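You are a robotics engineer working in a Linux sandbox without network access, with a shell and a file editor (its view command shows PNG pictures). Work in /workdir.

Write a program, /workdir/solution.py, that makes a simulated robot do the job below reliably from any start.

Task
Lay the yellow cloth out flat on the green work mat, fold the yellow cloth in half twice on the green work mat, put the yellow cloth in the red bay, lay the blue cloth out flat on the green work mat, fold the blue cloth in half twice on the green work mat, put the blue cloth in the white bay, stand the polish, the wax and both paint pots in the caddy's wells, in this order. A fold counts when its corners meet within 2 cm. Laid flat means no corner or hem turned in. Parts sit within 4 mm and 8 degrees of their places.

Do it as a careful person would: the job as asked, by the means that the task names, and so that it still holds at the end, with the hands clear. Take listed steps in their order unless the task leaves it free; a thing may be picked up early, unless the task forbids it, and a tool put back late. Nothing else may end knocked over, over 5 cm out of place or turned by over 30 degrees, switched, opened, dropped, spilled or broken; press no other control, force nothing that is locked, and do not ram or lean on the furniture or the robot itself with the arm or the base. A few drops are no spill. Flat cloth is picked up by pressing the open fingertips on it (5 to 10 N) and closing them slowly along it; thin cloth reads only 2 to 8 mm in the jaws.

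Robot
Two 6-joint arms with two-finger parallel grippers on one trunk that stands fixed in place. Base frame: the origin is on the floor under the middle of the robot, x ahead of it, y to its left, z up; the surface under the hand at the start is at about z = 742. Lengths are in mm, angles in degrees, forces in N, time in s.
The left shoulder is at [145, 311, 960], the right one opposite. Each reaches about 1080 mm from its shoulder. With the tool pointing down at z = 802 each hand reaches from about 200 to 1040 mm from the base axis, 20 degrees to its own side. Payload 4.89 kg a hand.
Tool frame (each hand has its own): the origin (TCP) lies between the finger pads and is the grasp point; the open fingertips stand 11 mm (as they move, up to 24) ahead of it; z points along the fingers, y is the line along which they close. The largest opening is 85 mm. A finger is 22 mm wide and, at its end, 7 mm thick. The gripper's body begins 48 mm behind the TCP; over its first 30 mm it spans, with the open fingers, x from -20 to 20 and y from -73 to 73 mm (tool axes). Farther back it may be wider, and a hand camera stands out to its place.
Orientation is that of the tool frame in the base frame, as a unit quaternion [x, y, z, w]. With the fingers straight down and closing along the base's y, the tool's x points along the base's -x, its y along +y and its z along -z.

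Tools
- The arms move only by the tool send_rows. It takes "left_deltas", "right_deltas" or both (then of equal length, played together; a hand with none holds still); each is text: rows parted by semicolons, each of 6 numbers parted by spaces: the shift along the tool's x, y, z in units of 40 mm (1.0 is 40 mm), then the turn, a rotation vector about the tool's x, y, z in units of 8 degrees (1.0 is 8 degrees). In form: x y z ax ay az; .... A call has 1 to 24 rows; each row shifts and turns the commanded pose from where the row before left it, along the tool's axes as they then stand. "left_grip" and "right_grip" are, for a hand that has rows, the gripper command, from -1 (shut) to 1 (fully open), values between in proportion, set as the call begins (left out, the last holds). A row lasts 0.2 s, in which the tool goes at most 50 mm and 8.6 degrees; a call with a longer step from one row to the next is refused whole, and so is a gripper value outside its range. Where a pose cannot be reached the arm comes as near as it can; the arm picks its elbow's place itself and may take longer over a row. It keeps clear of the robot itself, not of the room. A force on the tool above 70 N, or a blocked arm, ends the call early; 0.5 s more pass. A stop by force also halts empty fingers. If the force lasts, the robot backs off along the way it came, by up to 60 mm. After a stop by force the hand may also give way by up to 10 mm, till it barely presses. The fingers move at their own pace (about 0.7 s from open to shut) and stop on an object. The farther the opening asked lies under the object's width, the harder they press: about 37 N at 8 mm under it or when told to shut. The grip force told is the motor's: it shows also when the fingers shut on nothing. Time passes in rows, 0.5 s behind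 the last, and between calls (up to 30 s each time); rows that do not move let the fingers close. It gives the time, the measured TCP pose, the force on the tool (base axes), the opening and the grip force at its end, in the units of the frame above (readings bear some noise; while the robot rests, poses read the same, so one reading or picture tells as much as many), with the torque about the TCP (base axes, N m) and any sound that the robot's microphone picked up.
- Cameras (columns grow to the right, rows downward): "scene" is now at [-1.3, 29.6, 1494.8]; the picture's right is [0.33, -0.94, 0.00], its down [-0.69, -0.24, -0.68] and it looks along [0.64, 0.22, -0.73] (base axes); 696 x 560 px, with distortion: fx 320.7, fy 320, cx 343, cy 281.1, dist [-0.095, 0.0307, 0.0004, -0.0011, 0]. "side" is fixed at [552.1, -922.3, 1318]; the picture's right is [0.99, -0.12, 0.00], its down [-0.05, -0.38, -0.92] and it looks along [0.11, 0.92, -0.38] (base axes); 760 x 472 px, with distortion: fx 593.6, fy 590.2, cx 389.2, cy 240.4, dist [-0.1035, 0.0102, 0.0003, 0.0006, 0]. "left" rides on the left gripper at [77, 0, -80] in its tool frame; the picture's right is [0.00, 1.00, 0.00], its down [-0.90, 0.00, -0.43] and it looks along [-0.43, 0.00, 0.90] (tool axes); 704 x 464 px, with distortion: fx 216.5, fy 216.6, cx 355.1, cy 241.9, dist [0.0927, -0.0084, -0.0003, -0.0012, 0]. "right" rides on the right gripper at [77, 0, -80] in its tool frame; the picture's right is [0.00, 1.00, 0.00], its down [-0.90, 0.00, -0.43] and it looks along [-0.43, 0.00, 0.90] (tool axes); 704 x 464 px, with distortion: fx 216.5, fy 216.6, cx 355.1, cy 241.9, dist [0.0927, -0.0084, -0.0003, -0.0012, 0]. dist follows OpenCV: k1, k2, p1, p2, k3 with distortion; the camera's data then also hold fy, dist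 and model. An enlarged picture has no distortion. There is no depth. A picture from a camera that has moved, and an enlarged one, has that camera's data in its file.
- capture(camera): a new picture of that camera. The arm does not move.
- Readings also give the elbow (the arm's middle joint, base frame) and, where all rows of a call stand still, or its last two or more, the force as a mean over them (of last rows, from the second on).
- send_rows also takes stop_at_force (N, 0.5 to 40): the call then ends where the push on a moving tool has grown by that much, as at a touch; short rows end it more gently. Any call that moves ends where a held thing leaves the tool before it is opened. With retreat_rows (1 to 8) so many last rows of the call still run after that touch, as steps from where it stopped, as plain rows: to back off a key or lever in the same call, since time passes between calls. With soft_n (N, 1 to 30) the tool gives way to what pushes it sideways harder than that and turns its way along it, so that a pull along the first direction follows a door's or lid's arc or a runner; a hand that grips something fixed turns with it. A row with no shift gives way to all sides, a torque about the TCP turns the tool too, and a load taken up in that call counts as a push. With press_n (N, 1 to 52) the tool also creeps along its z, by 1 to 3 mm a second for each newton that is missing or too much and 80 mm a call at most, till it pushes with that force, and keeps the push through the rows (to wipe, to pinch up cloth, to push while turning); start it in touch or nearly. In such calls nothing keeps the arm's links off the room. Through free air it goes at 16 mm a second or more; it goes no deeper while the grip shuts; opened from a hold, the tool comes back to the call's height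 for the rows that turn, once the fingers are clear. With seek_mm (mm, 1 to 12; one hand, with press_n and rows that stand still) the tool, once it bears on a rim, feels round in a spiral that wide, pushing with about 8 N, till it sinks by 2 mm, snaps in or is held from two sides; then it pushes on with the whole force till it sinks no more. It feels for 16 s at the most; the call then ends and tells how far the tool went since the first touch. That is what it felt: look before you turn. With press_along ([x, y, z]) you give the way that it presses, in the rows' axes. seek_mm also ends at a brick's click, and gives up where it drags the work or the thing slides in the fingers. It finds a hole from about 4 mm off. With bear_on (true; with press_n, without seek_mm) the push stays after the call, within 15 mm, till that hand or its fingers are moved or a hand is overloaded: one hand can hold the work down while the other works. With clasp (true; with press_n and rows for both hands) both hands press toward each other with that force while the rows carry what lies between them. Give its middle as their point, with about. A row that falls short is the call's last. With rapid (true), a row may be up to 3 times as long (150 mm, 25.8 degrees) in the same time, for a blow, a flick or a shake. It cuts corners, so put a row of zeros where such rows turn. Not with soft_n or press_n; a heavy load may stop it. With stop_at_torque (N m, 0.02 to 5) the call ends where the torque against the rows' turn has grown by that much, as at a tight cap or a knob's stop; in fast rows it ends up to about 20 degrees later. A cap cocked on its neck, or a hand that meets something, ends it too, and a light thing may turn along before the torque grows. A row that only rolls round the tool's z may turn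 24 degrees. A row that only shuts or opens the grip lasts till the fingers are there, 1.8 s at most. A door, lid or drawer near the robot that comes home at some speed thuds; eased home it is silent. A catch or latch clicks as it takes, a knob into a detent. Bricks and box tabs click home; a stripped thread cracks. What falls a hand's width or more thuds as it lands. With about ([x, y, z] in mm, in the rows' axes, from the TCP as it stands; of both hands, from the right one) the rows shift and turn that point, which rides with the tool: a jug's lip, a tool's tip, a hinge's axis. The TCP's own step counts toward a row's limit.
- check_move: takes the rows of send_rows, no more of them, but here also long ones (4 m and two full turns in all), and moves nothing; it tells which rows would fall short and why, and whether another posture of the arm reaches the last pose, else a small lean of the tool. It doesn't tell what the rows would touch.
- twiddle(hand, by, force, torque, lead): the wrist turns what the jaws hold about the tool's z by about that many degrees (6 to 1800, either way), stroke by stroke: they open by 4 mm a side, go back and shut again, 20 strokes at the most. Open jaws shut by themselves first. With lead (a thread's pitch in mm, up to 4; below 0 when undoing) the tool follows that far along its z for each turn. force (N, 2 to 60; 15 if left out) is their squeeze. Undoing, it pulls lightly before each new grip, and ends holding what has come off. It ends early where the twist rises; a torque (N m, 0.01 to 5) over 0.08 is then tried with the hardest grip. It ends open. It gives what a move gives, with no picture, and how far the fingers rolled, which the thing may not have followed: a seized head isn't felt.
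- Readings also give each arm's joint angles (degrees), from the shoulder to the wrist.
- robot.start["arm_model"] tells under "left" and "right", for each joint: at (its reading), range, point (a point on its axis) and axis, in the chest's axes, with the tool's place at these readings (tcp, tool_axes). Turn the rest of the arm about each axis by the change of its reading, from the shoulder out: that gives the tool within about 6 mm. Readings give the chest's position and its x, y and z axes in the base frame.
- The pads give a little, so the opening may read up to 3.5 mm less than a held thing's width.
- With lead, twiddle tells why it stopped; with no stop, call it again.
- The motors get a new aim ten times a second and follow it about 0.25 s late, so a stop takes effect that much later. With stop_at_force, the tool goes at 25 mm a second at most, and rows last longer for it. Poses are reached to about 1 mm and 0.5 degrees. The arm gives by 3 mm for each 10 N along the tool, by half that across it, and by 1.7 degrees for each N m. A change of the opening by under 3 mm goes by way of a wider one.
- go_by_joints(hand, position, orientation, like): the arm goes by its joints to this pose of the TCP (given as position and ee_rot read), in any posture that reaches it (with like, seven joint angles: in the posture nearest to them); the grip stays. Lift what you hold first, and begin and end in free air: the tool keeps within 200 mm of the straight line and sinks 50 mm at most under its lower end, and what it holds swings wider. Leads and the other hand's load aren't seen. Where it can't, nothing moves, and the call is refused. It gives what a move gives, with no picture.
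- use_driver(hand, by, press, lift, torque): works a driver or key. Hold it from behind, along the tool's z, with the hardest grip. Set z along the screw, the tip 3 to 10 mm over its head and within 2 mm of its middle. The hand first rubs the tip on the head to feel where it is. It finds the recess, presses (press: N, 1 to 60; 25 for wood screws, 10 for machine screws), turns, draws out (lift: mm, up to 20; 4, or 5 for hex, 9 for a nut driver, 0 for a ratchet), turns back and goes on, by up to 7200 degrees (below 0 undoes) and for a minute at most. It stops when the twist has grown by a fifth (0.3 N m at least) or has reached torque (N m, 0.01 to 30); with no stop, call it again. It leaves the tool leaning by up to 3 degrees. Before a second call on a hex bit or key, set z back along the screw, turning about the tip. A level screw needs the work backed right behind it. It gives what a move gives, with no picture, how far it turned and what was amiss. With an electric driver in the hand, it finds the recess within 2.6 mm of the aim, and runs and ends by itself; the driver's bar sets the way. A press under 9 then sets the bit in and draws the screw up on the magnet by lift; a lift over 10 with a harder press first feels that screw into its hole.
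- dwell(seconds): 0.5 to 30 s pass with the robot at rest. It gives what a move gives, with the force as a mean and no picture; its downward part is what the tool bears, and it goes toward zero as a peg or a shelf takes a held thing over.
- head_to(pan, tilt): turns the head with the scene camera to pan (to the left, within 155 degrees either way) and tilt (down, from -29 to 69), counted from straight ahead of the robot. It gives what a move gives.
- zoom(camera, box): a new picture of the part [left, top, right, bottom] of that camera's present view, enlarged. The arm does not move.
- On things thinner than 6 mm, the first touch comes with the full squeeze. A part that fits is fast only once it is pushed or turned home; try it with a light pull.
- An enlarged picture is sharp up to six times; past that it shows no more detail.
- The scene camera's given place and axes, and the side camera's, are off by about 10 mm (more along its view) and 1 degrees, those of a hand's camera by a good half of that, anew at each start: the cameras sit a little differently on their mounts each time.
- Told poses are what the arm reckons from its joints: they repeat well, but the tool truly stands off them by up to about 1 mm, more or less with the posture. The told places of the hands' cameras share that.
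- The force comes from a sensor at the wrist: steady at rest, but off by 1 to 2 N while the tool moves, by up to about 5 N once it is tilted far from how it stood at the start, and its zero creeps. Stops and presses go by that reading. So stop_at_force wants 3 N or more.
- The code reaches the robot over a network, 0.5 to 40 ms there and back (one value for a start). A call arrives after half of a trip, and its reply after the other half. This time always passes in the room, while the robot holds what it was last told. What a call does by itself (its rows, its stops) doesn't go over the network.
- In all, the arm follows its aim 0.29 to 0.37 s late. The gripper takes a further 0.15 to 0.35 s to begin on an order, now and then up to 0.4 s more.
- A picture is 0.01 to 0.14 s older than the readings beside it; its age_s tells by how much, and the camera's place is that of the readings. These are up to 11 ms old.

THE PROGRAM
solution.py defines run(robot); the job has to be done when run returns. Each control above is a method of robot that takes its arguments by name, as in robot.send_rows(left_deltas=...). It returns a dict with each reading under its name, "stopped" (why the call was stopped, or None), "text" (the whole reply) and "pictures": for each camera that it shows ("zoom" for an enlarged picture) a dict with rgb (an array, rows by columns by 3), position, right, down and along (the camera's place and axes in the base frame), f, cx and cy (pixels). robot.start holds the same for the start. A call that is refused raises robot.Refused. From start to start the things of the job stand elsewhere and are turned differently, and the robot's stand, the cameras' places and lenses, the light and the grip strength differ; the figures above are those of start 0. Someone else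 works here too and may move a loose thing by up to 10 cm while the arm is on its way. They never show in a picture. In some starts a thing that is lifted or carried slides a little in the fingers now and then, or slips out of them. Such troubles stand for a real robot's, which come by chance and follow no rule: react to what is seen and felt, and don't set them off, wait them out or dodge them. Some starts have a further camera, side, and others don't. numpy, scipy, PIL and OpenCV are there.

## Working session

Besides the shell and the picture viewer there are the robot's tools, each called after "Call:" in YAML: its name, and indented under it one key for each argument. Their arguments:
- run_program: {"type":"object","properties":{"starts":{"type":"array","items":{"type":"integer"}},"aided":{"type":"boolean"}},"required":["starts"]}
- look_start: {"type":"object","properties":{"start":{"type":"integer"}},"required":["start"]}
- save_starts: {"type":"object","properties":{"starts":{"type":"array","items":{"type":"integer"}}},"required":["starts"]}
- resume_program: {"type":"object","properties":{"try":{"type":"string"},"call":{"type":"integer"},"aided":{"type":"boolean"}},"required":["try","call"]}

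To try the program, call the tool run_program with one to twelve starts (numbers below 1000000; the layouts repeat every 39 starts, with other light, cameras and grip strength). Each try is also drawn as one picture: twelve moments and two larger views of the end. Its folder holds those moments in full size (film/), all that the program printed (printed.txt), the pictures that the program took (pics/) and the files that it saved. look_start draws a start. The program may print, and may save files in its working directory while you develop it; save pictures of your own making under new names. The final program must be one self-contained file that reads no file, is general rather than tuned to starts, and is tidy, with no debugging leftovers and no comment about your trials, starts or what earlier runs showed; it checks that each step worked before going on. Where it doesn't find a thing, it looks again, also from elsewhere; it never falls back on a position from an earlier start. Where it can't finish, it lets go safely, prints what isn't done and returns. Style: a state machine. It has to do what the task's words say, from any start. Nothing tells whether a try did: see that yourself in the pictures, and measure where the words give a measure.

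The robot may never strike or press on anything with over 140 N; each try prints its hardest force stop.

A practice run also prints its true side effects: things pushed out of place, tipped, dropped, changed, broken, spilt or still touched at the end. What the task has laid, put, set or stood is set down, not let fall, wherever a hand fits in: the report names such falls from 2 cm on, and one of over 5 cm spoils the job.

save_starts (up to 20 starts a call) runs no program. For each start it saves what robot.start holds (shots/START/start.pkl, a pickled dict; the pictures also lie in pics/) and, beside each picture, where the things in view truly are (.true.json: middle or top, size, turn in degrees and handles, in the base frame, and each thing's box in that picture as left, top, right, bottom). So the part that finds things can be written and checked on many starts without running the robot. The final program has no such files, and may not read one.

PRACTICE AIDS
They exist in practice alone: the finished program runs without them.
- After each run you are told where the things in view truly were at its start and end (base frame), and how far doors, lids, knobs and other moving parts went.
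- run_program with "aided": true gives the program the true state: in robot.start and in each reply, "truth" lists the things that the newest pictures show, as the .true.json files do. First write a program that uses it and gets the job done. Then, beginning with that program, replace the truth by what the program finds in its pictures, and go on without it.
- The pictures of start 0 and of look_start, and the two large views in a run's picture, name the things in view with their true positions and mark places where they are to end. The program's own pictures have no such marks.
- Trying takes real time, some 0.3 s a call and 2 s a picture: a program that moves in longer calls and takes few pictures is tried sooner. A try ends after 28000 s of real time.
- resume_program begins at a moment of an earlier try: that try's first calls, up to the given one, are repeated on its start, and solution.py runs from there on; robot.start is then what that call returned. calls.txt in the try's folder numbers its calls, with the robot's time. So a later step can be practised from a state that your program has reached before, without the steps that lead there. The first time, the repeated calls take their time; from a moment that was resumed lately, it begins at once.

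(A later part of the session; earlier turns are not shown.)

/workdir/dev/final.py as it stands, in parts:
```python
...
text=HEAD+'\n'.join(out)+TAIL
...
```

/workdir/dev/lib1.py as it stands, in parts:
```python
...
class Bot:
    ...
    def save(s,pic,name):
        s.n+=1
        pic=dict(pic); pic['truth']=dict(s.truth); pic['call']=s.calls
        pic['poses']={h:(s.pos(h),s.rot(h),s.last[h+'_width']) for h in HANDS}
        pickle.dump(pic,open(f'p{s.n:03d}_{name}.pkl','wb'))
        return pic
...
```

```bash
cd /workdir; cp solution.py /tmp/solution_103.py; cp -r src /tmp/src_103; sed -n 1545,1829p solution.py
```

```text
        axes = turned(np.eye(2), bearing(corner - self.outline.corners[3]))
        hems = np.array([top_hem(self.view, self.colour, corner, order, self.level) for order in (axes[::-1], axes)])
        offsets = (rim - corner) @ axes.T
        return offsets[(offsets @ [1, 1.5]).argmax()] + hems

    def unevenness(self):
        return unevenness(self.view, self.outline.frame, np.maximum(self.outline.half - 20, 10))

    def bay(self):
        return Frame(self.bench.caddy.at(BAYS[self.colour]), self.bench.caddy.yaw)


# ---------------------------------------------------------------- the job

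MOST_SECONDS = 2060
MOST_STEPS, MOST_SETBACKS, MOST_LIFTS, MOST_FOLDS = 700, 30, 50, 7


def is_spread(outline):
    """Whether the cloth lies open and four-sided, if perhaps with pleats or a corner turned in."""
    filled = outline.open * SIDE ** 2 / max(cv2.contourArea(outline.corners.astype(np.float32)), 1)
    shorter, longer = sorted((outline.sides[::2].min(), outline.sides[1::2].min()))
    return outline.open > 0.76 and filled > 0.94 and outline.gaps.max() < 33 and shorter > 185 and longer > 222


def is_taut(outline, slack=11.5):
    return outline.open > 0.985 and outline.notch < 60 and np.abs(outline.sides - SIDE - 4).max() < slack


def lies_at(outline, frame, tolerances):
    """Whether the cloth is within so many mm along and across the table, and degrees, of a frame."""
    return (np.abs([*(outline.frame.centre - frame.centre), outline.frame.yaw - frame.yaw]) < tolerances).all()


def is_strip(cloth, corners):
    """Whether both layers lie flat on one another, at the end that the second fold will cover."""
    sides = np.linalg.norm(np.diff(corners, axis=0), axis=1)
    end = Frame(corners[1], bearing(corners[1] - corners[2]))
    return ((np.abs(sides - [248, 127.5]) < [16, 9.5]).all() and cloth.outline.gaps[1:3].max() < 14
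            and unevenness(cloth.view, Frame(end.at([-22, -60]), end.yaw), (14, 52)) < 0.2
            and cloth.shortfall()[1] < 9.3)


def is_square(cloth, shortest, misfit):
    """Whether the layers lie on one another: none sticks out, and no hem shows far inside the rim."""
    outline = cloth.outline
    return (shortest < outline.sides.min() and outline.sides.max() < 139.5 and (outline.gaps[:3] < [14, 14, 11]).all()
            and cloth.unevenness() < 0.085 and norm(cloth.shortfall()) < misfit)


class Job:
    """The state machine: each state is a method that does one step and returns the next state."""

    def __init__(self, robot):
        self.robot = robot
        self.arms = Arms(robot)
        self.bench = Bench(self.arms)
        self.cloths = [Cloth(self.bench, colour) for colour in BAYS]
        self.flaws = []

    @property
    def cloth(self):
        return self.cloths[0]

    def run(self):
        state, setbacks = self.survey, 0
        for _ in range(MOST_STEPS):
            try:
                state = state()
            except (Setback, self.robot.Refused) as trouble:
                print(f"Setback in {state.__name__}: {trouble}")
                setbacks += 1
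                state = self.recover
            if state is None or setbacks > MOST_SETBACKS or self.arms.readings["time_s"] > MOST_SECONDS:
                break
        self.finish()

    def survey(self):
        self.bench.survey()
        return self.clear_mat

    def clear_mat(self):
        bench = self.bench
        if any(s.place is None for s in bench.supplies):
            bench.locate_supplies(bench.overviews())
        if not bench.in_the_way():
            return self.inspect
        bench.park(min(bench.in_the_way(), key=lambda s: (s.kind is not POLISH, -s.place[0])))
        return self.clear_mat

    def inspect(self):
        """Looks at the cloth and picks the step that brings it nearer to lying flat."""
        cloth = self.cloth
        outline = cloth.find()
        cloth.centre = outline.frame.centre
        if cloth.layers == 4 and outline.open < 0.35 and cloth.tried[self.check_square] < 3:
            return self.check_bay if norm(cloth.centre - cloth.bay().centre) < 40 else self.check_square
        if any(other.crowds(cloth) for other in self.cloths[1:]):
            return self.make_room if self.cloths[1].lifts < 8 else None
        x, y = self.bench.mat.offsets(cloth.centre)
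        step = self.touch_up(outline) if is_spread(outline) and abs(x) < 130 and -20 < y < 250 else None
        if step is None and outline.open > 0.5 and cloth.hemmed_in() is not None and not cloth.tried[self.draw_clear]:
            step = self.draw_clear
        if step is not None:
            cloth.tried[step] += 1
            return step
        if cloth.lifts > MOST_LIFTS:
            return None
        cloth.misses = 0 if is_spread(outline) else cloth.misses + 1
        return self.trail if y > 280 or cloth.misses % 9 == 8 and outline.open < 0.52 else self.spread

    def touch_up(self, outline):
        """The next step for a cloth that lies open, unless it has to be laid anew."""
        cloth, tried = self.cloth, self.cloth.tried
        turned_in = cloth.worst_corner()[1] > (9.5 if tried[self.turn_out] else 8.5)
        wrinkled = not is_taut(outline) or outline.open < 1.008 and tried[self.stretch] < 2
        if cloth.sense and wrinkled:
            return self.smooth
        if turned_in and tried[self.turn_out] < 3:
            if lies_at(outline, cloth.brink(), [30, 14, 15]):
                return self.turn_out
            if (outline.open > 0.97 or cloth.ear) and tried[self.to_brink] < 6:
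                return self.to_brink
        if not lies_at(outline, cloth.home(), [75, 40, 15]):
            return self.to_home if tried[self.to_home] < 3 else None
        if wrinkled and tried[self.stretch] < (3 if outline.open > 0.975 else 1):
            return self.stretch
        if turned_in or wrinkled and not (outline.open > 1.005 and is_taut(outline, 22)):
            cloth.near_misses += 1
            if cloth.near_misses < 6 or outline.open < 0.95:
                return None
            self.flaws.append(f"the {cloth.colour} cloth did not come to lie quite flat")
        return self.fold_once if tried[self.fold_once] < 3 else None

    def make_room(self):
        """Frees the waiting cloth, if it has snagged on the other, and sets it aside."""
        waiting = self.cloths[1]
        waiting.find()
        grips = waiting.grips_at_snag(self.cloth) if waiting.lifts % 4 < 3 else None
        if grips is None:
            waiting.set_aside()
        else:
            waiting.tug_loose(grips)
        return self.inspect

    def trail(self):
        self.cloth.trail(*self.cloth.choose_point())
        return self.inspect

    def spread(self):
        choice = self.cloth.choose_pair()
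        if choice is None:
            return self.trail
        self.cloth.spread(*choice)
        return self.inspect

    def draw_clear(self):
        self.cloth.draw_clear()
        return self.inspect

    def smooth(self):
        self.cloth.smooth()
        return self.inspect

    def stretch(self):
        self.cloth.stretch()
        return self.inspect

    def to_brink(self):
        self.cloth.to_brink()
        return self.inspect

    def to_home(self):
        self.cloth.glide(self.cloth.home())
        return self.inspect

    def turn_out(self):
        self.cloth.turn_out()
        self.cloth.tried[self.stretch] = 0
        return self.inspect

    def fold_once(self):
        """The cloth is first turned round if its skew would leave the inner layers short at the
        corner, or if a corner that stands up would be tucked under in the lowest layer."""
        cloth = self.cloth
        if cloth.outline.skew > 3 + cloth.turns and cloth.turns < 3:
            return self.turn_round
        if cloth.tried[self.fold_once] == 1:
            self.bench.check_caddy()
        grips = cloth.poise()
        if cloth.tip_height() > 5 and cloth.turns < 5:
            return self.turn_round
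        cloth.fold_once(grips)
        return self.fold_twice

    def turn_round(self):
        cloth, home = self.cloth, self.cloth.home()
        cloth.tried, cloth.turns = Counter(), cloth.turns + 1
        cloth.glide(Frame(home.centre, home.yaw - 90))
        return self.inspect

    def fold_twice(self):
        cloth = self.cloth
        cloth.folds += 1
        corners = cloth.look_at_strip()
        if not is_strip(cloth, corners) and cloth.folds < MOST_FOLDS:
            self.arms.withdraw([RIGHT])
            return self.inspect
        cloth.fold_twice(corners)
        return self.check_square

    def check_square(self):
        cloth = self.cloth
        cloth.tried[self.check_square] += 1
        if cloth.look(cloth.centre, 130, 200, 6) is None or cloth.outline.open > 0.35:
            return self.inspect
        return self.put_away if is_square(cloth, 112, 13.5) or cloth.folds >= MOST_FOLDS else self.trail

    def put_away(self):
        self.cloth.put_away()
        return self.check_bay

    def check_bay(self):
        cloth, bay = self.cloth, self.cloth.bay()
        outline = cloth.look(bay.centre, 120, 200, 10)
        if outline is None:
            return self.inspect
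        if np.abs(bay.offsets(outline.rim)).max() > BAY_HALF + 5:
            return self.trail
        if not is_square(cloth, 96, 15.5):
            if cloth.folds < MOST_FOLDS:
                return self.trail
            self.flaws.append(f"the corners of the {cloth.colour} cloth may not meet within 2 cm")
        self.cloths.pop(0)
        return self.inspect if self.cloths else self.stow

    def stow(self):
        bench = self.bench
        supply = next((s for s in bench.supplies if not s.stowed), None)
        if supply is None:
            return None
        if supply.place is None:
            bench.locate_supplies(bench.overviews())
        if supply.place is None:
            raise Setback(f"the {supply.kind.name} is not to be seen")
        bench.stow(supply)
        return self.stow

    def recover(self):
        if self.bench.caddy is None:
            return self.survey
        self.release()
        return self.clear_mat if self.cloths else self.stow

    def release(self):
        """Sets down what the hands hold, lets go of it, and parts the hands."""
        arms, mat = self.arms, self.bench.mat
        shut = {h: arms.pose(h) for h in HANDS if arms.width(h) < 15}
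        if any(arms.width(h) > 0.5 and p[2] > 40 for h, p in shut.items()):
            room = min(min(mat.offsets(p[:2])[0] + 150, p[2]) for p in shut.values())
            with suppress(Setback):
                arms.follow([{h: np.r_[p[:2] - turned([max(room, 0), 0], mat.yaw), 30, p[3:]]
                              for h, p in shut.items()}], step=20)
        self.bench.put_down()
        for hand in HANDS:
            with suppress(Setback):
                if arms.width(hand) < 60:
                    arms.withdraw([hand], arms.width(hand) + 22)
        if hand_gap(arms.aims) < 30:
            arms.move(RIGHT, raised(shifted(arms.aims[RIGHT], [0, -140]), 60), step=20)

    def finish(self):
        """Takes the hands clear, and tells what is not done."""
        with suppress(Setback, self.robot.Refused):
            if self.bench.caddy is not None:
                self.release()
                self.arms.travel({LEFT: self.bench.vantage(self.bench.mat.at([-40, 200]), 220),
                                  RIGHT: self.bench.aside()}, 85)
        self.flaws += [f"the {cloth.colour} cloth is not folded and in its bay" for cloth in self.cloths]
        self.flaws += [f"the {s.kind.name} is not in its well" for s in self.bench.supplies if not s.stowed]
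        print("Not done: " + "; ".join(dict.fromkeys(self.flaws)) if self.flaws else "Done.")


def run(robot):
    Job(robot).run()
```

```bash
cd /workdir; grep -n "^class \|^def \|    def " solution.py; tail -n 14 runs/103_start2026/calls.txt | cut -c1-260
```

```text
28:def norm(v):
32:def unit(v):
36:def bearing(v):
40:def heading(degrees):
44:def across(v):
49:def wrap(degrees, period=360.0):
53:def turned(points, degrees):
58:def gap_to_segment(points, a, b):
64:def at_height(points, height):
71:def pose(xy, height, yaw=0.0, pitch=0.0, roll=0.0):
80:def raised(p, by):
84:def shifted(p, by):
94:def tool_frame(p):
100:def tilted(p, lean):
107:def opened(p, opening):
112:def heel(p):
117:def arm_shape(hand, p):
129:def hand_gap(poses):
141:class Setback(Exception):
145:class Slipped(Setback):
149:class Arms:
152:    def __init__(self, robot):
158:    def width(self, hand):
161:    def force(self, hand):
165:    def pose(self, hand):
174:    def reaches(self, hand, p, spare=0):
184:    def leaned(self, hand, p, spare=0):
192:    def pitched(self, hand, poses, most=32):
200:    def follow(self, stations, step=45.0, opening=None, rest=1, **options):
223:    def move(self, hand, *poses, **options):
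226:    def travel(self, goals, opening=None, rest=1):
228:        def aloft(hand, p):
236:    def stay(self, hands, rows=1, opening=None, **options):
240:    def withdraw(self, hands, opening=30.0):
246:    def feel(self, hand, goal, step, force):
256:    def _deltas(tracks):
266:    def _send(self, tracks, opening, options):
283:class View:
286:    def __init__(self, picture, mount=np.zeros(6), gains=None):
297:    def mounted(self, mount):
304:    def _distort(self, ideal):
312:    def pixels(self, points):
317:    def ground(self, pixels, height=0.0):
327:    def shows(self, points):
332:    def sample(self, points):
338:class Eye:
341:    def __init__(self, arms):
349:    def whole(self):
352:    def enlarged(self, centre, half, height=0.0):
373:def colour_mask(rgb, colour, strictness=1.0):
379:def colour_gains(rgb):
386:def grid(centre, half, pitch):
393:def largest_patch(mask):
398:def peak(profiles):
407:class Frame:
410:    def __init__(self, centre, yaw=0.0):
413:    def at(self, offsets):
416:    def offsets(self, points):
420:def find_mat(view):
433:def mat_edge_pixels(view, mat, reach):
454:def calibrate(views, mat):
463:        def misses(x):
490:def ring_score(image, radius):
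503:def disc_mean(values, radius):
508:def supply_score(view, kind, points, pitch):
527:def summit(score, points, pitch):
534:def find_supply(views, kind, centre, half, pitch, taken=()):
544:def find_well(view, kind, near, half):
553:def caddy_by_wells(view, near):
563:def find_caddy(view, near):
582:def ramp(value, zero, one):
586:def cloth_rim(view, colour, centre, half, caddy, height=2.0):
604:def unevenness(view, frame, half):
611:def top_hem(view, colour, corner, axes, level):
625:class Outline:
628:    def __init__(self, rim):
642:    def _chords(self, near, far):
643:        def ahead(by):
647:    def _turning(self, near, far):
651:    def _vertices(self):
662:    def depth(self, point):
666:    def waviness(self, a, b):
671:    def gap(self, point):
674:    def crossing(self, point, direction):
679:    def _corners(self):
695:class Supply:
696:    def __init__(self, kind, well_y):
702:class Bench:
705:    def __init__(self, arms):
711:    def vantage(self, xy, height, yaw=0.0):
717:    def aside(self):
721:    def room_at(self, place):
729:    def free_depth(self):
733:    def overviews(self):
741:    def survey(self):
762:    def locate_caddy(self, views, near):
770:    def check_caddy(self):
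772:        def views():
779:    def loose(self):
783:    def locate_supplies(self, views):
791:    def level(self, xy):
797:    def sight(self, kind, near, yaw, half=25):
806:    def grips(self, supply, goal=None):
822:    def take(self, supply, goal=None):
840:    def holds(self, kind):
843:    def carry_height(self, supply, start, goal):
852:    def let_go(self, kind):
856:    def put_down(self):
872:    def needed_depth(self):
876:    def in_the_way(self):
879:    def set_down(self, supply, offsets):
901:    def park(self, supply):
903:        def cost(offset):
910:    def stow(self, supply):
940:    def insert(self, kind, seated):
975:def placed(hold, frame, height, lean=(0, 0)):
980:def laying(hold, start, direction, way):
991:def abreast(span):
997:def astride(span):
1002:class Cloth:
1005:    def __init__(self, bench, colour):
1018:    def trace(self, centre, half, level):
1025:    def look(self, centre, half, height, level=2.0):
1033:    def find(self):
1050:    def carry(self, stations, spare=0, **options):
1060:    def swing(self, stations):
1064:    def check_hold(self, hands):
1068:    def press(self, grips, force):
1087:    def pinch(self, grips, opening=PINCH):
1099:    def pick_up(self, grips, destination):
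1107:    def grip_at(self, hand, vertex, side, facing):
1123:    def promise(self, vertex):
1128:    def choose_point(self):
1143:    def trail(self, grip, vertex):
1154:    def crowds(self, other):
1164:    def set_aside(self):
1172:    def grips_at_snag(self, other):
1181:    def tug_loose(self, grips):
1191:    def choose_pair(self):
1213:    def spread(self, grips, sense):
1235:    def draw_out(self, span):
1241:        def pull():
1253:    def leaned(self, ways):
1255:        def leanings(hand):
1267:    def touch(self, ways, force):
1276:    def stroke(self, ways):
1283:    def slides(self, corners, shifts):
1288:    def expect(self, shift, turn=0.0):
1296:    def hemmed_in(self):
1301:    def draw_clear(self):
1311:    def worst_corner(self):
1319:    def glide(self, goal):
1328:    def home(self):
1333:    def brink(self):
1340:    def to_brink(self):
1345:    def turn_out(self):
1363:    def inside(self, corner):
1368:    def smooth(self):
1374:    def stretch(self):
1378:        def lack(ends):
1388:    def midline(self, offsets=(0, 0)):
1393:    def overweight(self, hand):
1401:    def tip_height(self):
1413:    def poise(self):
1424:    def fold_once(self, grips):
1450:    def look_at_strip(self):
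1460:    def grasp_flat(self, corner):
1479:    def fold_twice(self, corners):
1500:    def grasp_fold(self, fold, inward):
1519:    def put_away(self):
1542:    def shortfall(self):
1550:    def unevenness(self):
1553:    def bay(self):
1563:def is_spread(outline):
1570:def is_taut(outline, slack=11.5):
1574:def lies_at(outline, frame, tolerances):
1579:def is_strip(cloth, corners):
1588:def is_square(cloth, shortest, misfit):
1595:class Job:
1598:    def __init__(self, robot):
1606:    def cloth(self):
1609:    def run(self):
1622:    def survey(self):
1626:    def clear_mat(self):
1635:    def inspect(self):
1656:    def touch_up(self, outline):
1679:    def make_room(self):
1690:    def trail(self):
1694:    def spread(self):
1701:    def draw_clear(self):
1705:    def smooth(self):
1709:    def stretch(self):
1713:    def to_brink(self):
1717:    def to_home(self):
1721:    def turn_out(self):
1726:    def fold_once(self):
1740:    def turn_round(self):
1746:    def fold_twice(self):
1756:    def check_square(self):
1763:    def put_away(self):
1767:    def check_bay(self):
1781:    def stow(self):
1793:    def recover(self):
1799:    def release(self):
1816:    def finish(self):
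1828:def run(robot):
315 611.7 s zoom
316 613.3 s send_rows
317 613.3 s zoom
318 616.1 s send_rows
319 616.1 s zoom
320 617.9 s send_rows
321 617.9 s zoom
322 619.6 s send_rows
323 619.7 s zoom
324 621.2 s send_rows
325 621.3 s zoom
326 623.2 s send_rows
327 623.3 s zoom
328 626.6 s send_rows
```

View /workdir/runs/103_start2026/film.png

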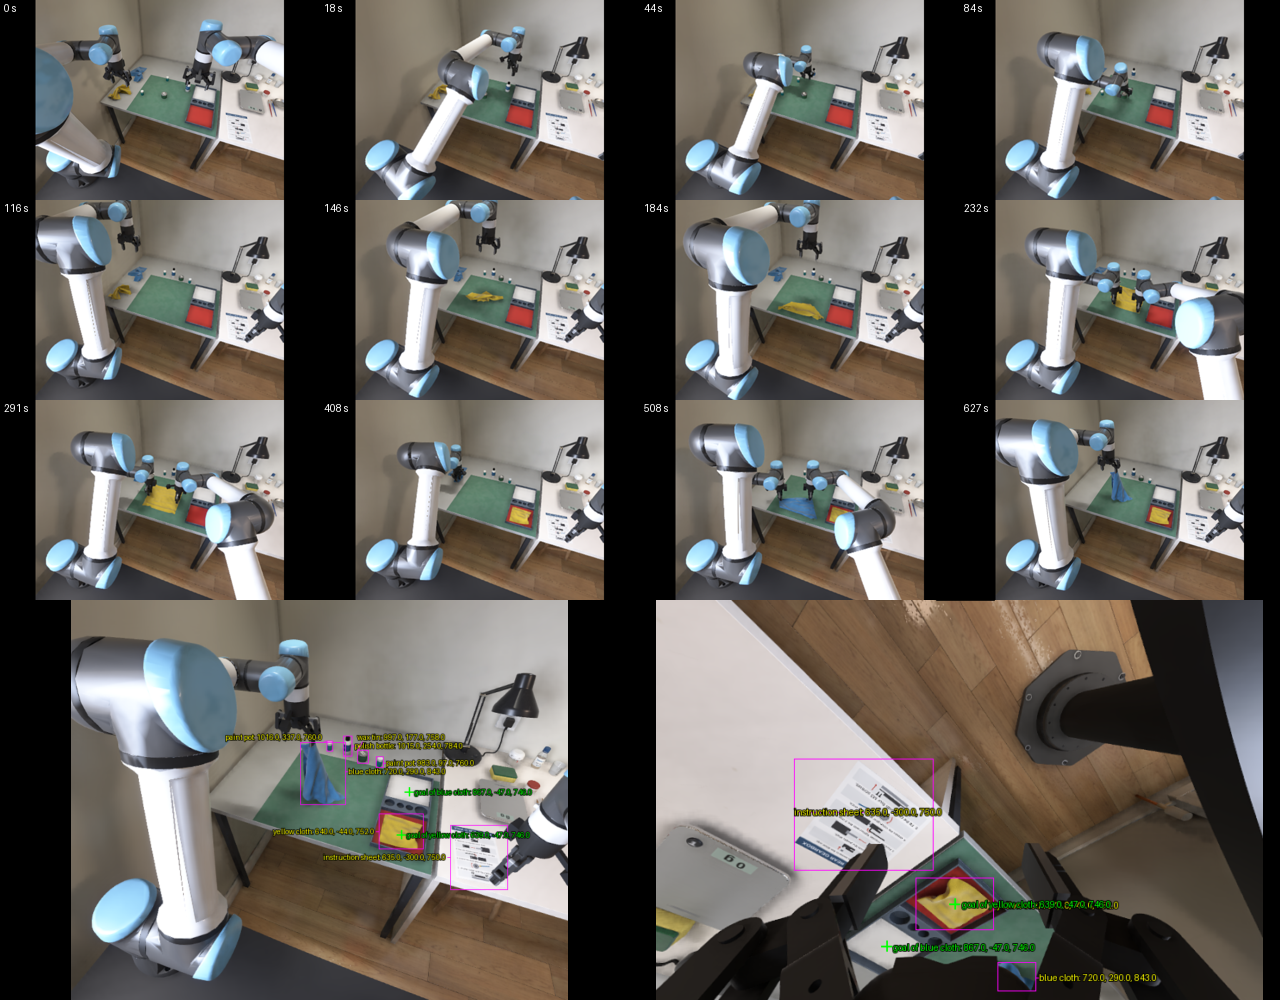

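View /workdir/runs/103_start2022/film.png

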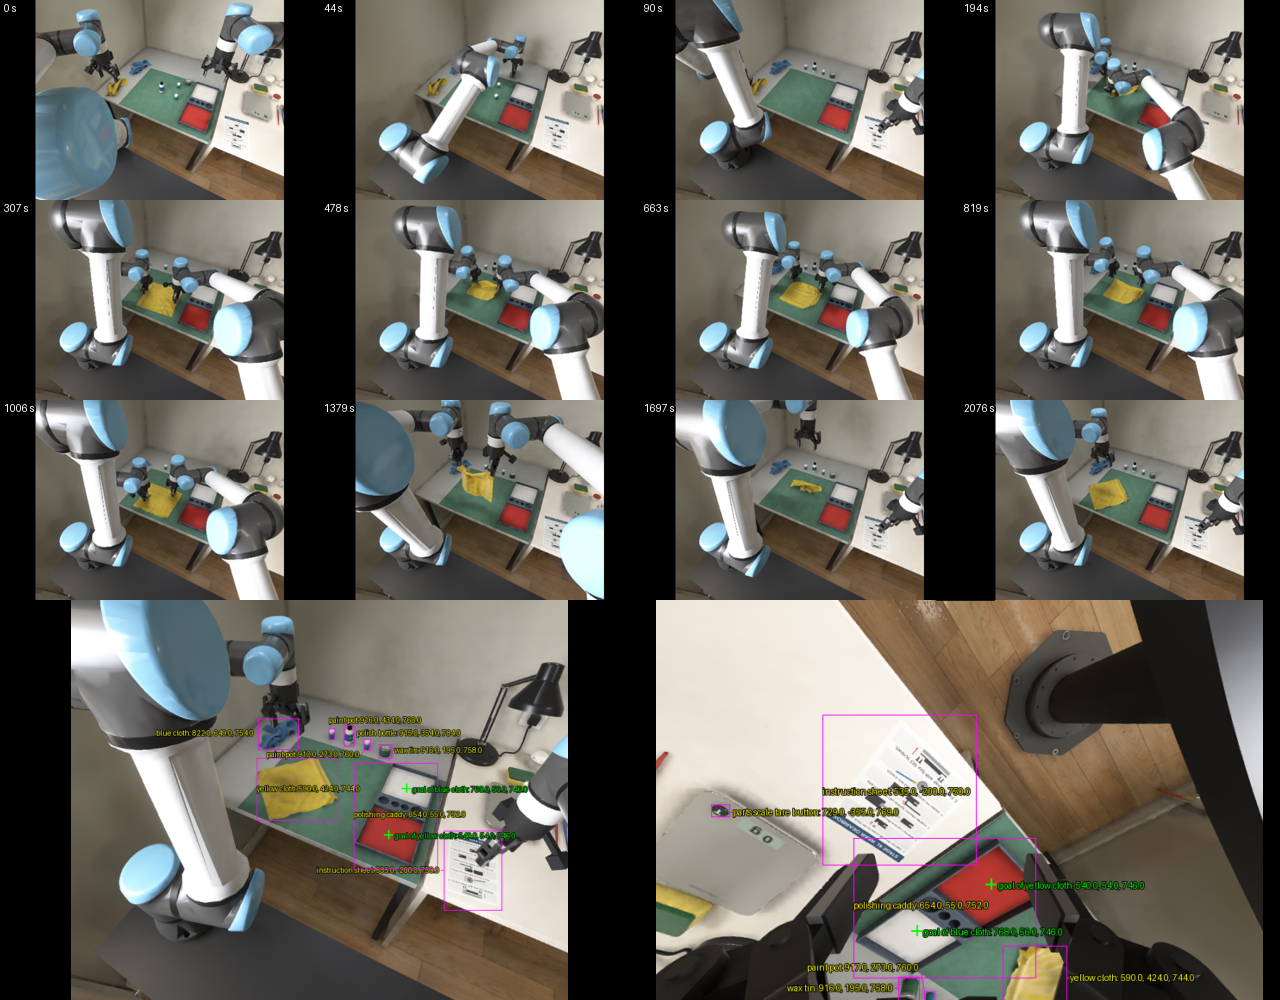

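```bash
cd /workdir; sed -n '200,281p;711,720p;1002,1066p;1296,1310p' solution.py; cat /tmp/t8.py | head -70; cat dev/ed.py; grep -n "def run(self)" -A22 src/g_job.py; grep -n "def recover" -A8 src/g_job.py
```

```text
    def follow(self, stations, step=45.0, opening=None, rest=1, **options):
        """Takes the hands through stations ({hand: pose}, optionally with its own "step" and "rest").

        Returns why the robot stopped early, if that was asked for; other stops are setbacks.
        """
        hands = [h for h in HANDS if any(h in station for station in stations)]
        tracks = {h: [self.aims[h]] for h in hands}
        turn, order = (25.0, 2) if options.get("rapid") else (8.4, 1)
        for station in stations:
            ends = {h: (tracks[h][-1], station.get(h, tracks[h][-1])) for h in hands}
            count = max(max(norm(b[:3] - a[:3]) / station.get("step", step),
                            np.linalg.norm(b[3:] - a[3:], order) / turn) for a, b in ends.values())
            for h, (a, b) in ends.items():
                tracks[h] += [*np.linspace(a, b, int(np.ceil(count)) + 1)[1:], *[b] * station.get("rest", 0)]
        tracks = {h: track + [track[-1]] * rest for h, track in tracks.items()}
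        for first in range(0, len(tracks[hands[0]]) - 1, 24):
            why = self._send({h: track[first:first + 25] for h, track in tracks.items()}, opening, options)
            if why and "as was asked" in why:
                return why
            if why:
                raise (Slipped if "left the tool" in why else Setback)(why)
        return None

    def move(self, hand, *poses, **options):
        return self.follow([{hand: p} for p in poses], **options)

    def travel(self, goals, opening=None, rest=1):
        """Takes hands up, over the things on the table and down to their goals ({hand: pose})."""
        def aloft(hand, p):
            high = raised(p, max(CLEAR - p[2], 0))
            leaned = self.leaned(hand, high)
            return high if leaned is None else leaned

        self.follow([{h: aloft(h, self.aims[h]) for h in goals},
                     {h: aloft(h, p) for h, p in goals.items()}, goals], opening=opening, rest=rest)

    def stay(self, hands, rows=1, opening=None, **options):
        """Holds still, while the fingers move or the tool presses."""
        return self.follow([{h: self.aims[h] for h in hands}], opening=opening, rest=rows, **options)

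    def withdraw(self, hands, opening=30.0):
        """Opens the fingers, draws them back along themselves and lifts them."""
        self.stay(hands, 3, opening=opening)
        back = {h: self.aims[h] - np.r_[tool_frame(self.aims[h])[1][:, 2] * 30, 0, 0, 0] for h in hands}
        self.follow([back, {h: raised(p, 25) for h, p in back.items()}], step=15, rest=0)

    def feel(self, hand, goal, step, force):
        """Moves till the goal or a touch that a second try confirms; tells whether it touched."""
        touch = None
        while self.move(hand, goal, step=step, stop_at_force=force):
            if touch is not None and norm(self.pose(hand)[:3] - goal[:3]) > norm(touch - goal[:3]) - 1.5:
                return True
            touch = self.pose(hand)[:3]
        return False

    @staticmethod
    def _deltas(tracks):
        texts = {}
        for hand, track in tracks.items():
            frames = [tool_frame(p) for p in track]
            rows = [np.r_[axes.T @ (to - tcp) / 40,
                          Rotation.from_matrix(axes.T @ to_axes).as_rotvec(degrees=True) / 8]
                    for (tcp, axes), (to, to_axes) in zip(frames, frames[1:])]
            texts[hand + "_deltas"] = "; ".join(" ".join(f"{v:.4f}" for v in row) for row in rows)
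        return texts

    def _send(self, tracks, opening, options):
        call = {**self._deltas(tracks), **options}
        if opening is not None:
            call.update({hand + "_grip": float(np.clip(opening / 42.5 - 1, -1, 1)) for hand in tracks})
        reply = self.robot.send_rows(**call)
        self.readings = reply
        self.aims.update({hand: track[-1] for hand, track in tracks.items()})
        short = max(norm(self.pose(hand)[:3] - self.aims[hand][:3]) for hand in tracks)
        for hand in HANDS:
            reached = self.pose(hand)
            if reply["stopped"] or norm(reached - self.aims[hand]) > 3.5 + 0.6 * norm(self.force(hand)):
                self.aims[hand] = reached
        return reply["stopped"] or ("an arm fell short of its aim" if short > 20 else None)


# ---------------------------------------------------------------- pictures
    def vantage(self, xy, height, yaw=0.0):
        p = self.arms.leaned(LEFT, pose(xy, height, yaw))
        if p is None:
            raise Setback("no place to look from")
        return p

    def aside(self):
        """Where the right hand waits, out of the left one's way and sight."""
        return pose([430, self.mat.centre[1] - 420], 200, 50)

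class Cloth:
    """Spreads, folds and puts away the cloth of one colour."""

    def __init__(self, bench, colour):
        self.bench, self.arms, self.colour = bench, bench.arms, colour
        self.outline = self.view = self.level = None
        self.centre = None              # where it should lie
        self.held_at = []               # where the hands last let go of it
        self.ear = None                 # the place and the gap of a corner that is being taken to the mat's edge
        self.sense = 0                  # the sense in which it was just spread
        self.layers = 1                 # how thick it was last laid
        self.turns = 0                  # how often it was turned round since
        self.tried = Counter()          # what was tried since it was last laid or turned
        self.lifts = self.misses = self.near_misses = self.folds = 0
        self.random = np.random.default_rng(0)

    def trace(self, centre, half, level):
        """Takes the outline of the cloth, as lying on that level, from where the camera is."""
        self.view, self.level = self.bench.eye.enlarged(centre, half), level
        rim = cloth_rim(self.view, self.colour, centre, half + 100, self.bench.caddy, level)
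        self.outline = None if rim is None else Outline(rim)
        return self.outline

    def look(self, centre, half, height, level=2.0):
        """Takes the outline from above, with the hands clear of the cloth."""
        poses = [pose(centre + [45, 0], h) for h in range(height, height - 101, -20)]
        above = next((p for p in poses if self.arms.reaches(LEFT, p)), None)
        above = self.bench.vantage(poses[-1][:2], poses[-1][2]) if above is None else above
        self.arms.travel({LEFT: above, RIGHT: self.bench.aside()}, 85)
        return self.trace(centre, half, level)

    def find(self):
        """Looks for the cloth where it should lie, else elsewhere; and again, if it is off the picture's middle."""
        places = list(self.bench.mat.at([HEAPS[self.colour], (0, LANE_Y + 20), (-160, 100), (0, -150)]))
        for centre in places if self.centre is None else [self.centre] + places[1:] + places[:1]:
            for _ in range(3):
                if self.look(centre, 225, 330) is None:
                    break
                if np.abs(self.outline.rim - centre).max() < 185:
                    return self.outline
                offset = self.bench.mat.offsets((self.outline.rim.min(axis=0) + self.outline.rim.max(axis=0)) / 2)
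                centre, last = self.bench.mat.at(np.clip(offset, [-200, -200], [150, 350])), centre
                if norm(centre - last) < 30:
                    return self.outline
        if self.outline is None:
            raise Setback(f"the {self.colour} cloth is not to be seen")
        return self.outline

    def carry(self, stations, spare=0, **options):
        """Takes the held cloth through stations, with the tools leaning where reach needs it."""
        hands = [h for h in HANDS if h in stations[0]]
        for station, hand in itertools.product(stations, hands):
            leaned = self.arms.leaned(hand, station[hand], spare)
            station[hand] = station[hand] if leaned is None else leaned
        self.check_hold(hands)
        self.arms.follow(stations, **options)
        self.check_hold(hands)

    def swing(self, stations):
        self.carry(stations[:1], 30, step=25, rest=2)
        self.carry(stations[1:], 30, step=145, rapid=True)

    def check_hold(self, hands):
        if min(self.arms.width(h) for h in hands) < 1.0:
            raise Slipped(f"the {self.colour} cloth is not in the fingers")
    def hemmed_in(self):
        """A likely corner at which the fingers have no room, if there is one."""
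        return next((v.place for v in self.outline.vertices
                     if v.angle < 112 and not self.bench.room_at(v.place + 20 * v.inward)), None)

    def draw_clear(self):
        """Slides the cloth by its opposite side, away from what hems a corner in."""
        corner, room_at = self.hemmed_in(), self.bench.room_at
        shift = 65 * unit(self.outline.frame.centre - corner)
        for place in corner + np.outer(np.linspace(4, 1, 20), shift):
            if self.outline.depth(place) > 20 and room_at(place) and room_at(place + shift):
                self.expect(shift)
                self.stroke({LEFT: [pose(place, 0), pose(place + shift, 0)]})
                return

exec(open('/workdir/dev/mock.py').read())
keep=dict(globals()); exec(open('/workdir/solution.py').read()); 
for k in ('Arms','Bench','Setback','Slipped'): globals()[k]=keep[k]
def job(s,m):
    r=f'/workdir/runs/102_start{s}'; st=pickle.load(open(r+'/state.pk','rb'))
    A,B=world(m); B.caddy=Frame(st[3],st[4]); B.mat=Frame(st[1],st[2]); B.check_caddy=lambda:None
    J=Job.__new__(Job); J.arms=A; J.bench=B; J.flaws=[]; J.cloths=[Cloth(B,'yellow'),Cloth(B,'blue')]
    class E:
        c=0
        def enlarged(e,*a): return View(load(f'{r}/c{e.c:04d}_zoom.pkl'),st[0])
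        def whole(e): return View(load(f'{r}/c{e.c:04d}_left.pkl'),st[0])
    B.eye=E(); return J
def step(J,c,name):
    J.bench.eye.c=c; t=time.time(); n=getattr(J,name)(); print('  ',c,name,'->',n and n.__name__,'skew',round(J.cloth.outline.skew) if J.cloth.outline else '',round(time.time()-t,1),J.arms.rep() if name in('turn_round','make_room') else '')
for s,m,cs in ((2006,(490,195),(292,296,316,329,354)),(2003,(490,295),(302,306,326,339,362)),(2003,(490,295),(118,122,145,158,362)),(2000,(590,195),(472,474,494,507,530)),(2005,(490,95),(598,602,622,635,659)),(2009,(590,195),(128,132,151,164,188))):
    print(s); J=job(s,m); C=J.cloth; C.centre=C.home().centre; C.overweight=lambda h:0; C.tried[J.stretch]=2
    step(J,cs[0],'inspect'); step(J,cs[1],'fold_once')
    if C.layers==1: step(J,cs[0],'turn_round'); C.turns=3; step(J,cs[1],'fold_once')
    step(J,cs[2],'fold_twice'); C.centre=J.bench.caddy.at([30,250]); step(J,cs[3],'check_square'); step(J,cs[3],'put_away'); step(J,cs[4],'check_bay')
J=job(2004,(540,145)); J.cloth.lifts=1; J.cloth.centre=J.bench.mat.at([0,100]); step(J,74,'inspect'); J.cloths[1].set_aside=lambda:print('ASIDE'); step(J,76,'make_room'); print(J.cloths[1].grips_at_snag(J.cloth),J.arms.aims)
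def sub(f,a,b,n=1):
    f='/workdir/src/'+f.replace('.py','')+'.py' if not f.startswith('/') else f
    s=open(f).read(); assert a in s,(f,a); open(f,'w').write(s.replace(a,b,n))
def between(f,a,b,new):
    f='/workdir/src/'+f.replace('.py','')+'.py' if not f.startswith('/') else f
    s=open(f).read(); i=s.index(a); j=s.index(b,i+1) if b else len(s); open(f,'w').write(s[:i]+new+s[j:])
56:    def run(self):
57-        state, setbacks = self.survey, 0
58-        for _ in range(MOST_STEPS):
59-            try:
60-                last = state  # DBG
61-                state = state()
62-                if NOTE(self, last, state): return  # DBG
63-            except (Setback, self.robot.Refused) as trouble:
64-                DBG('SETBACK', state.__name__, str(trouble)[:90], *[(self.arms.pose(h).round(), self.arms.width(h)) for h in HANDS])
65-                print(f"Setback in {state.__name__}: {trouble}")
66-                setbacks += 1
67-                state = self.recover
68-            if state is None or setbacks > MOST_SETBACKS or self.arms.readings["time_s"] > MOST_SECONDS:
69-                break
70-        self.finish()
71-
72-    def survey(self):
73-        self.bench.survey()
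74-        return self.clear_mat
75-
76-    def clear_mat(self):
77-        bench = self.bench
78-        if any(s.place is None for s in bench.supplies):
246:    def recover(self):
247-        if self.bench.caddy is None:
248-            return self.survey
249-        self.release()
250-        return self.clear_mat if self.cloths else self.stow
251-
252-    def release(self):
253-        """Sets down what the hands hold, lets go of it, and parts the hands."""
254-        arms, mat = self.arms, self.bench.mat
```

```bash
cd /workdir; cat > /tmp/sheet.py <<'E'
import sys,glob
from PIL import Image, ImageDraw
def sheet(run,out,sel,size,cols):
    f=sorted(glob.glob(f'runs/{run}/pics/*.png')+glob.glob(f'runs/{run}/pics/*.jpg'),key=lambda p:int(p.split('/')[-1].split('_')[0]))
    print(run,len(f))
    f=f[sel]
    im=Image.new('RGB',(cols*size,((len(f)+cols-1)//cols)*size))
    for i,p in enumerate(f):
        t=Image.open(p).convert('RGB'); t.thumbnail((size,size))
        ImageDraw.Draw(t).text((2,2),p.split('/')[-1][:4],fill='red')
        im.paste(t,((i%cols)*size,(i//cols)*size))
    im.save(out)
sheet('103_start2026','/tmp/s26.png',slice(-42,None),190,7)
sheet('103_start2022','/tmp/s22.png',slice(15,171),135,13)
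E
timeout 60 python3 /tmp/sheet.py
```

```text
103_start2026 59
103_start2022 105
```

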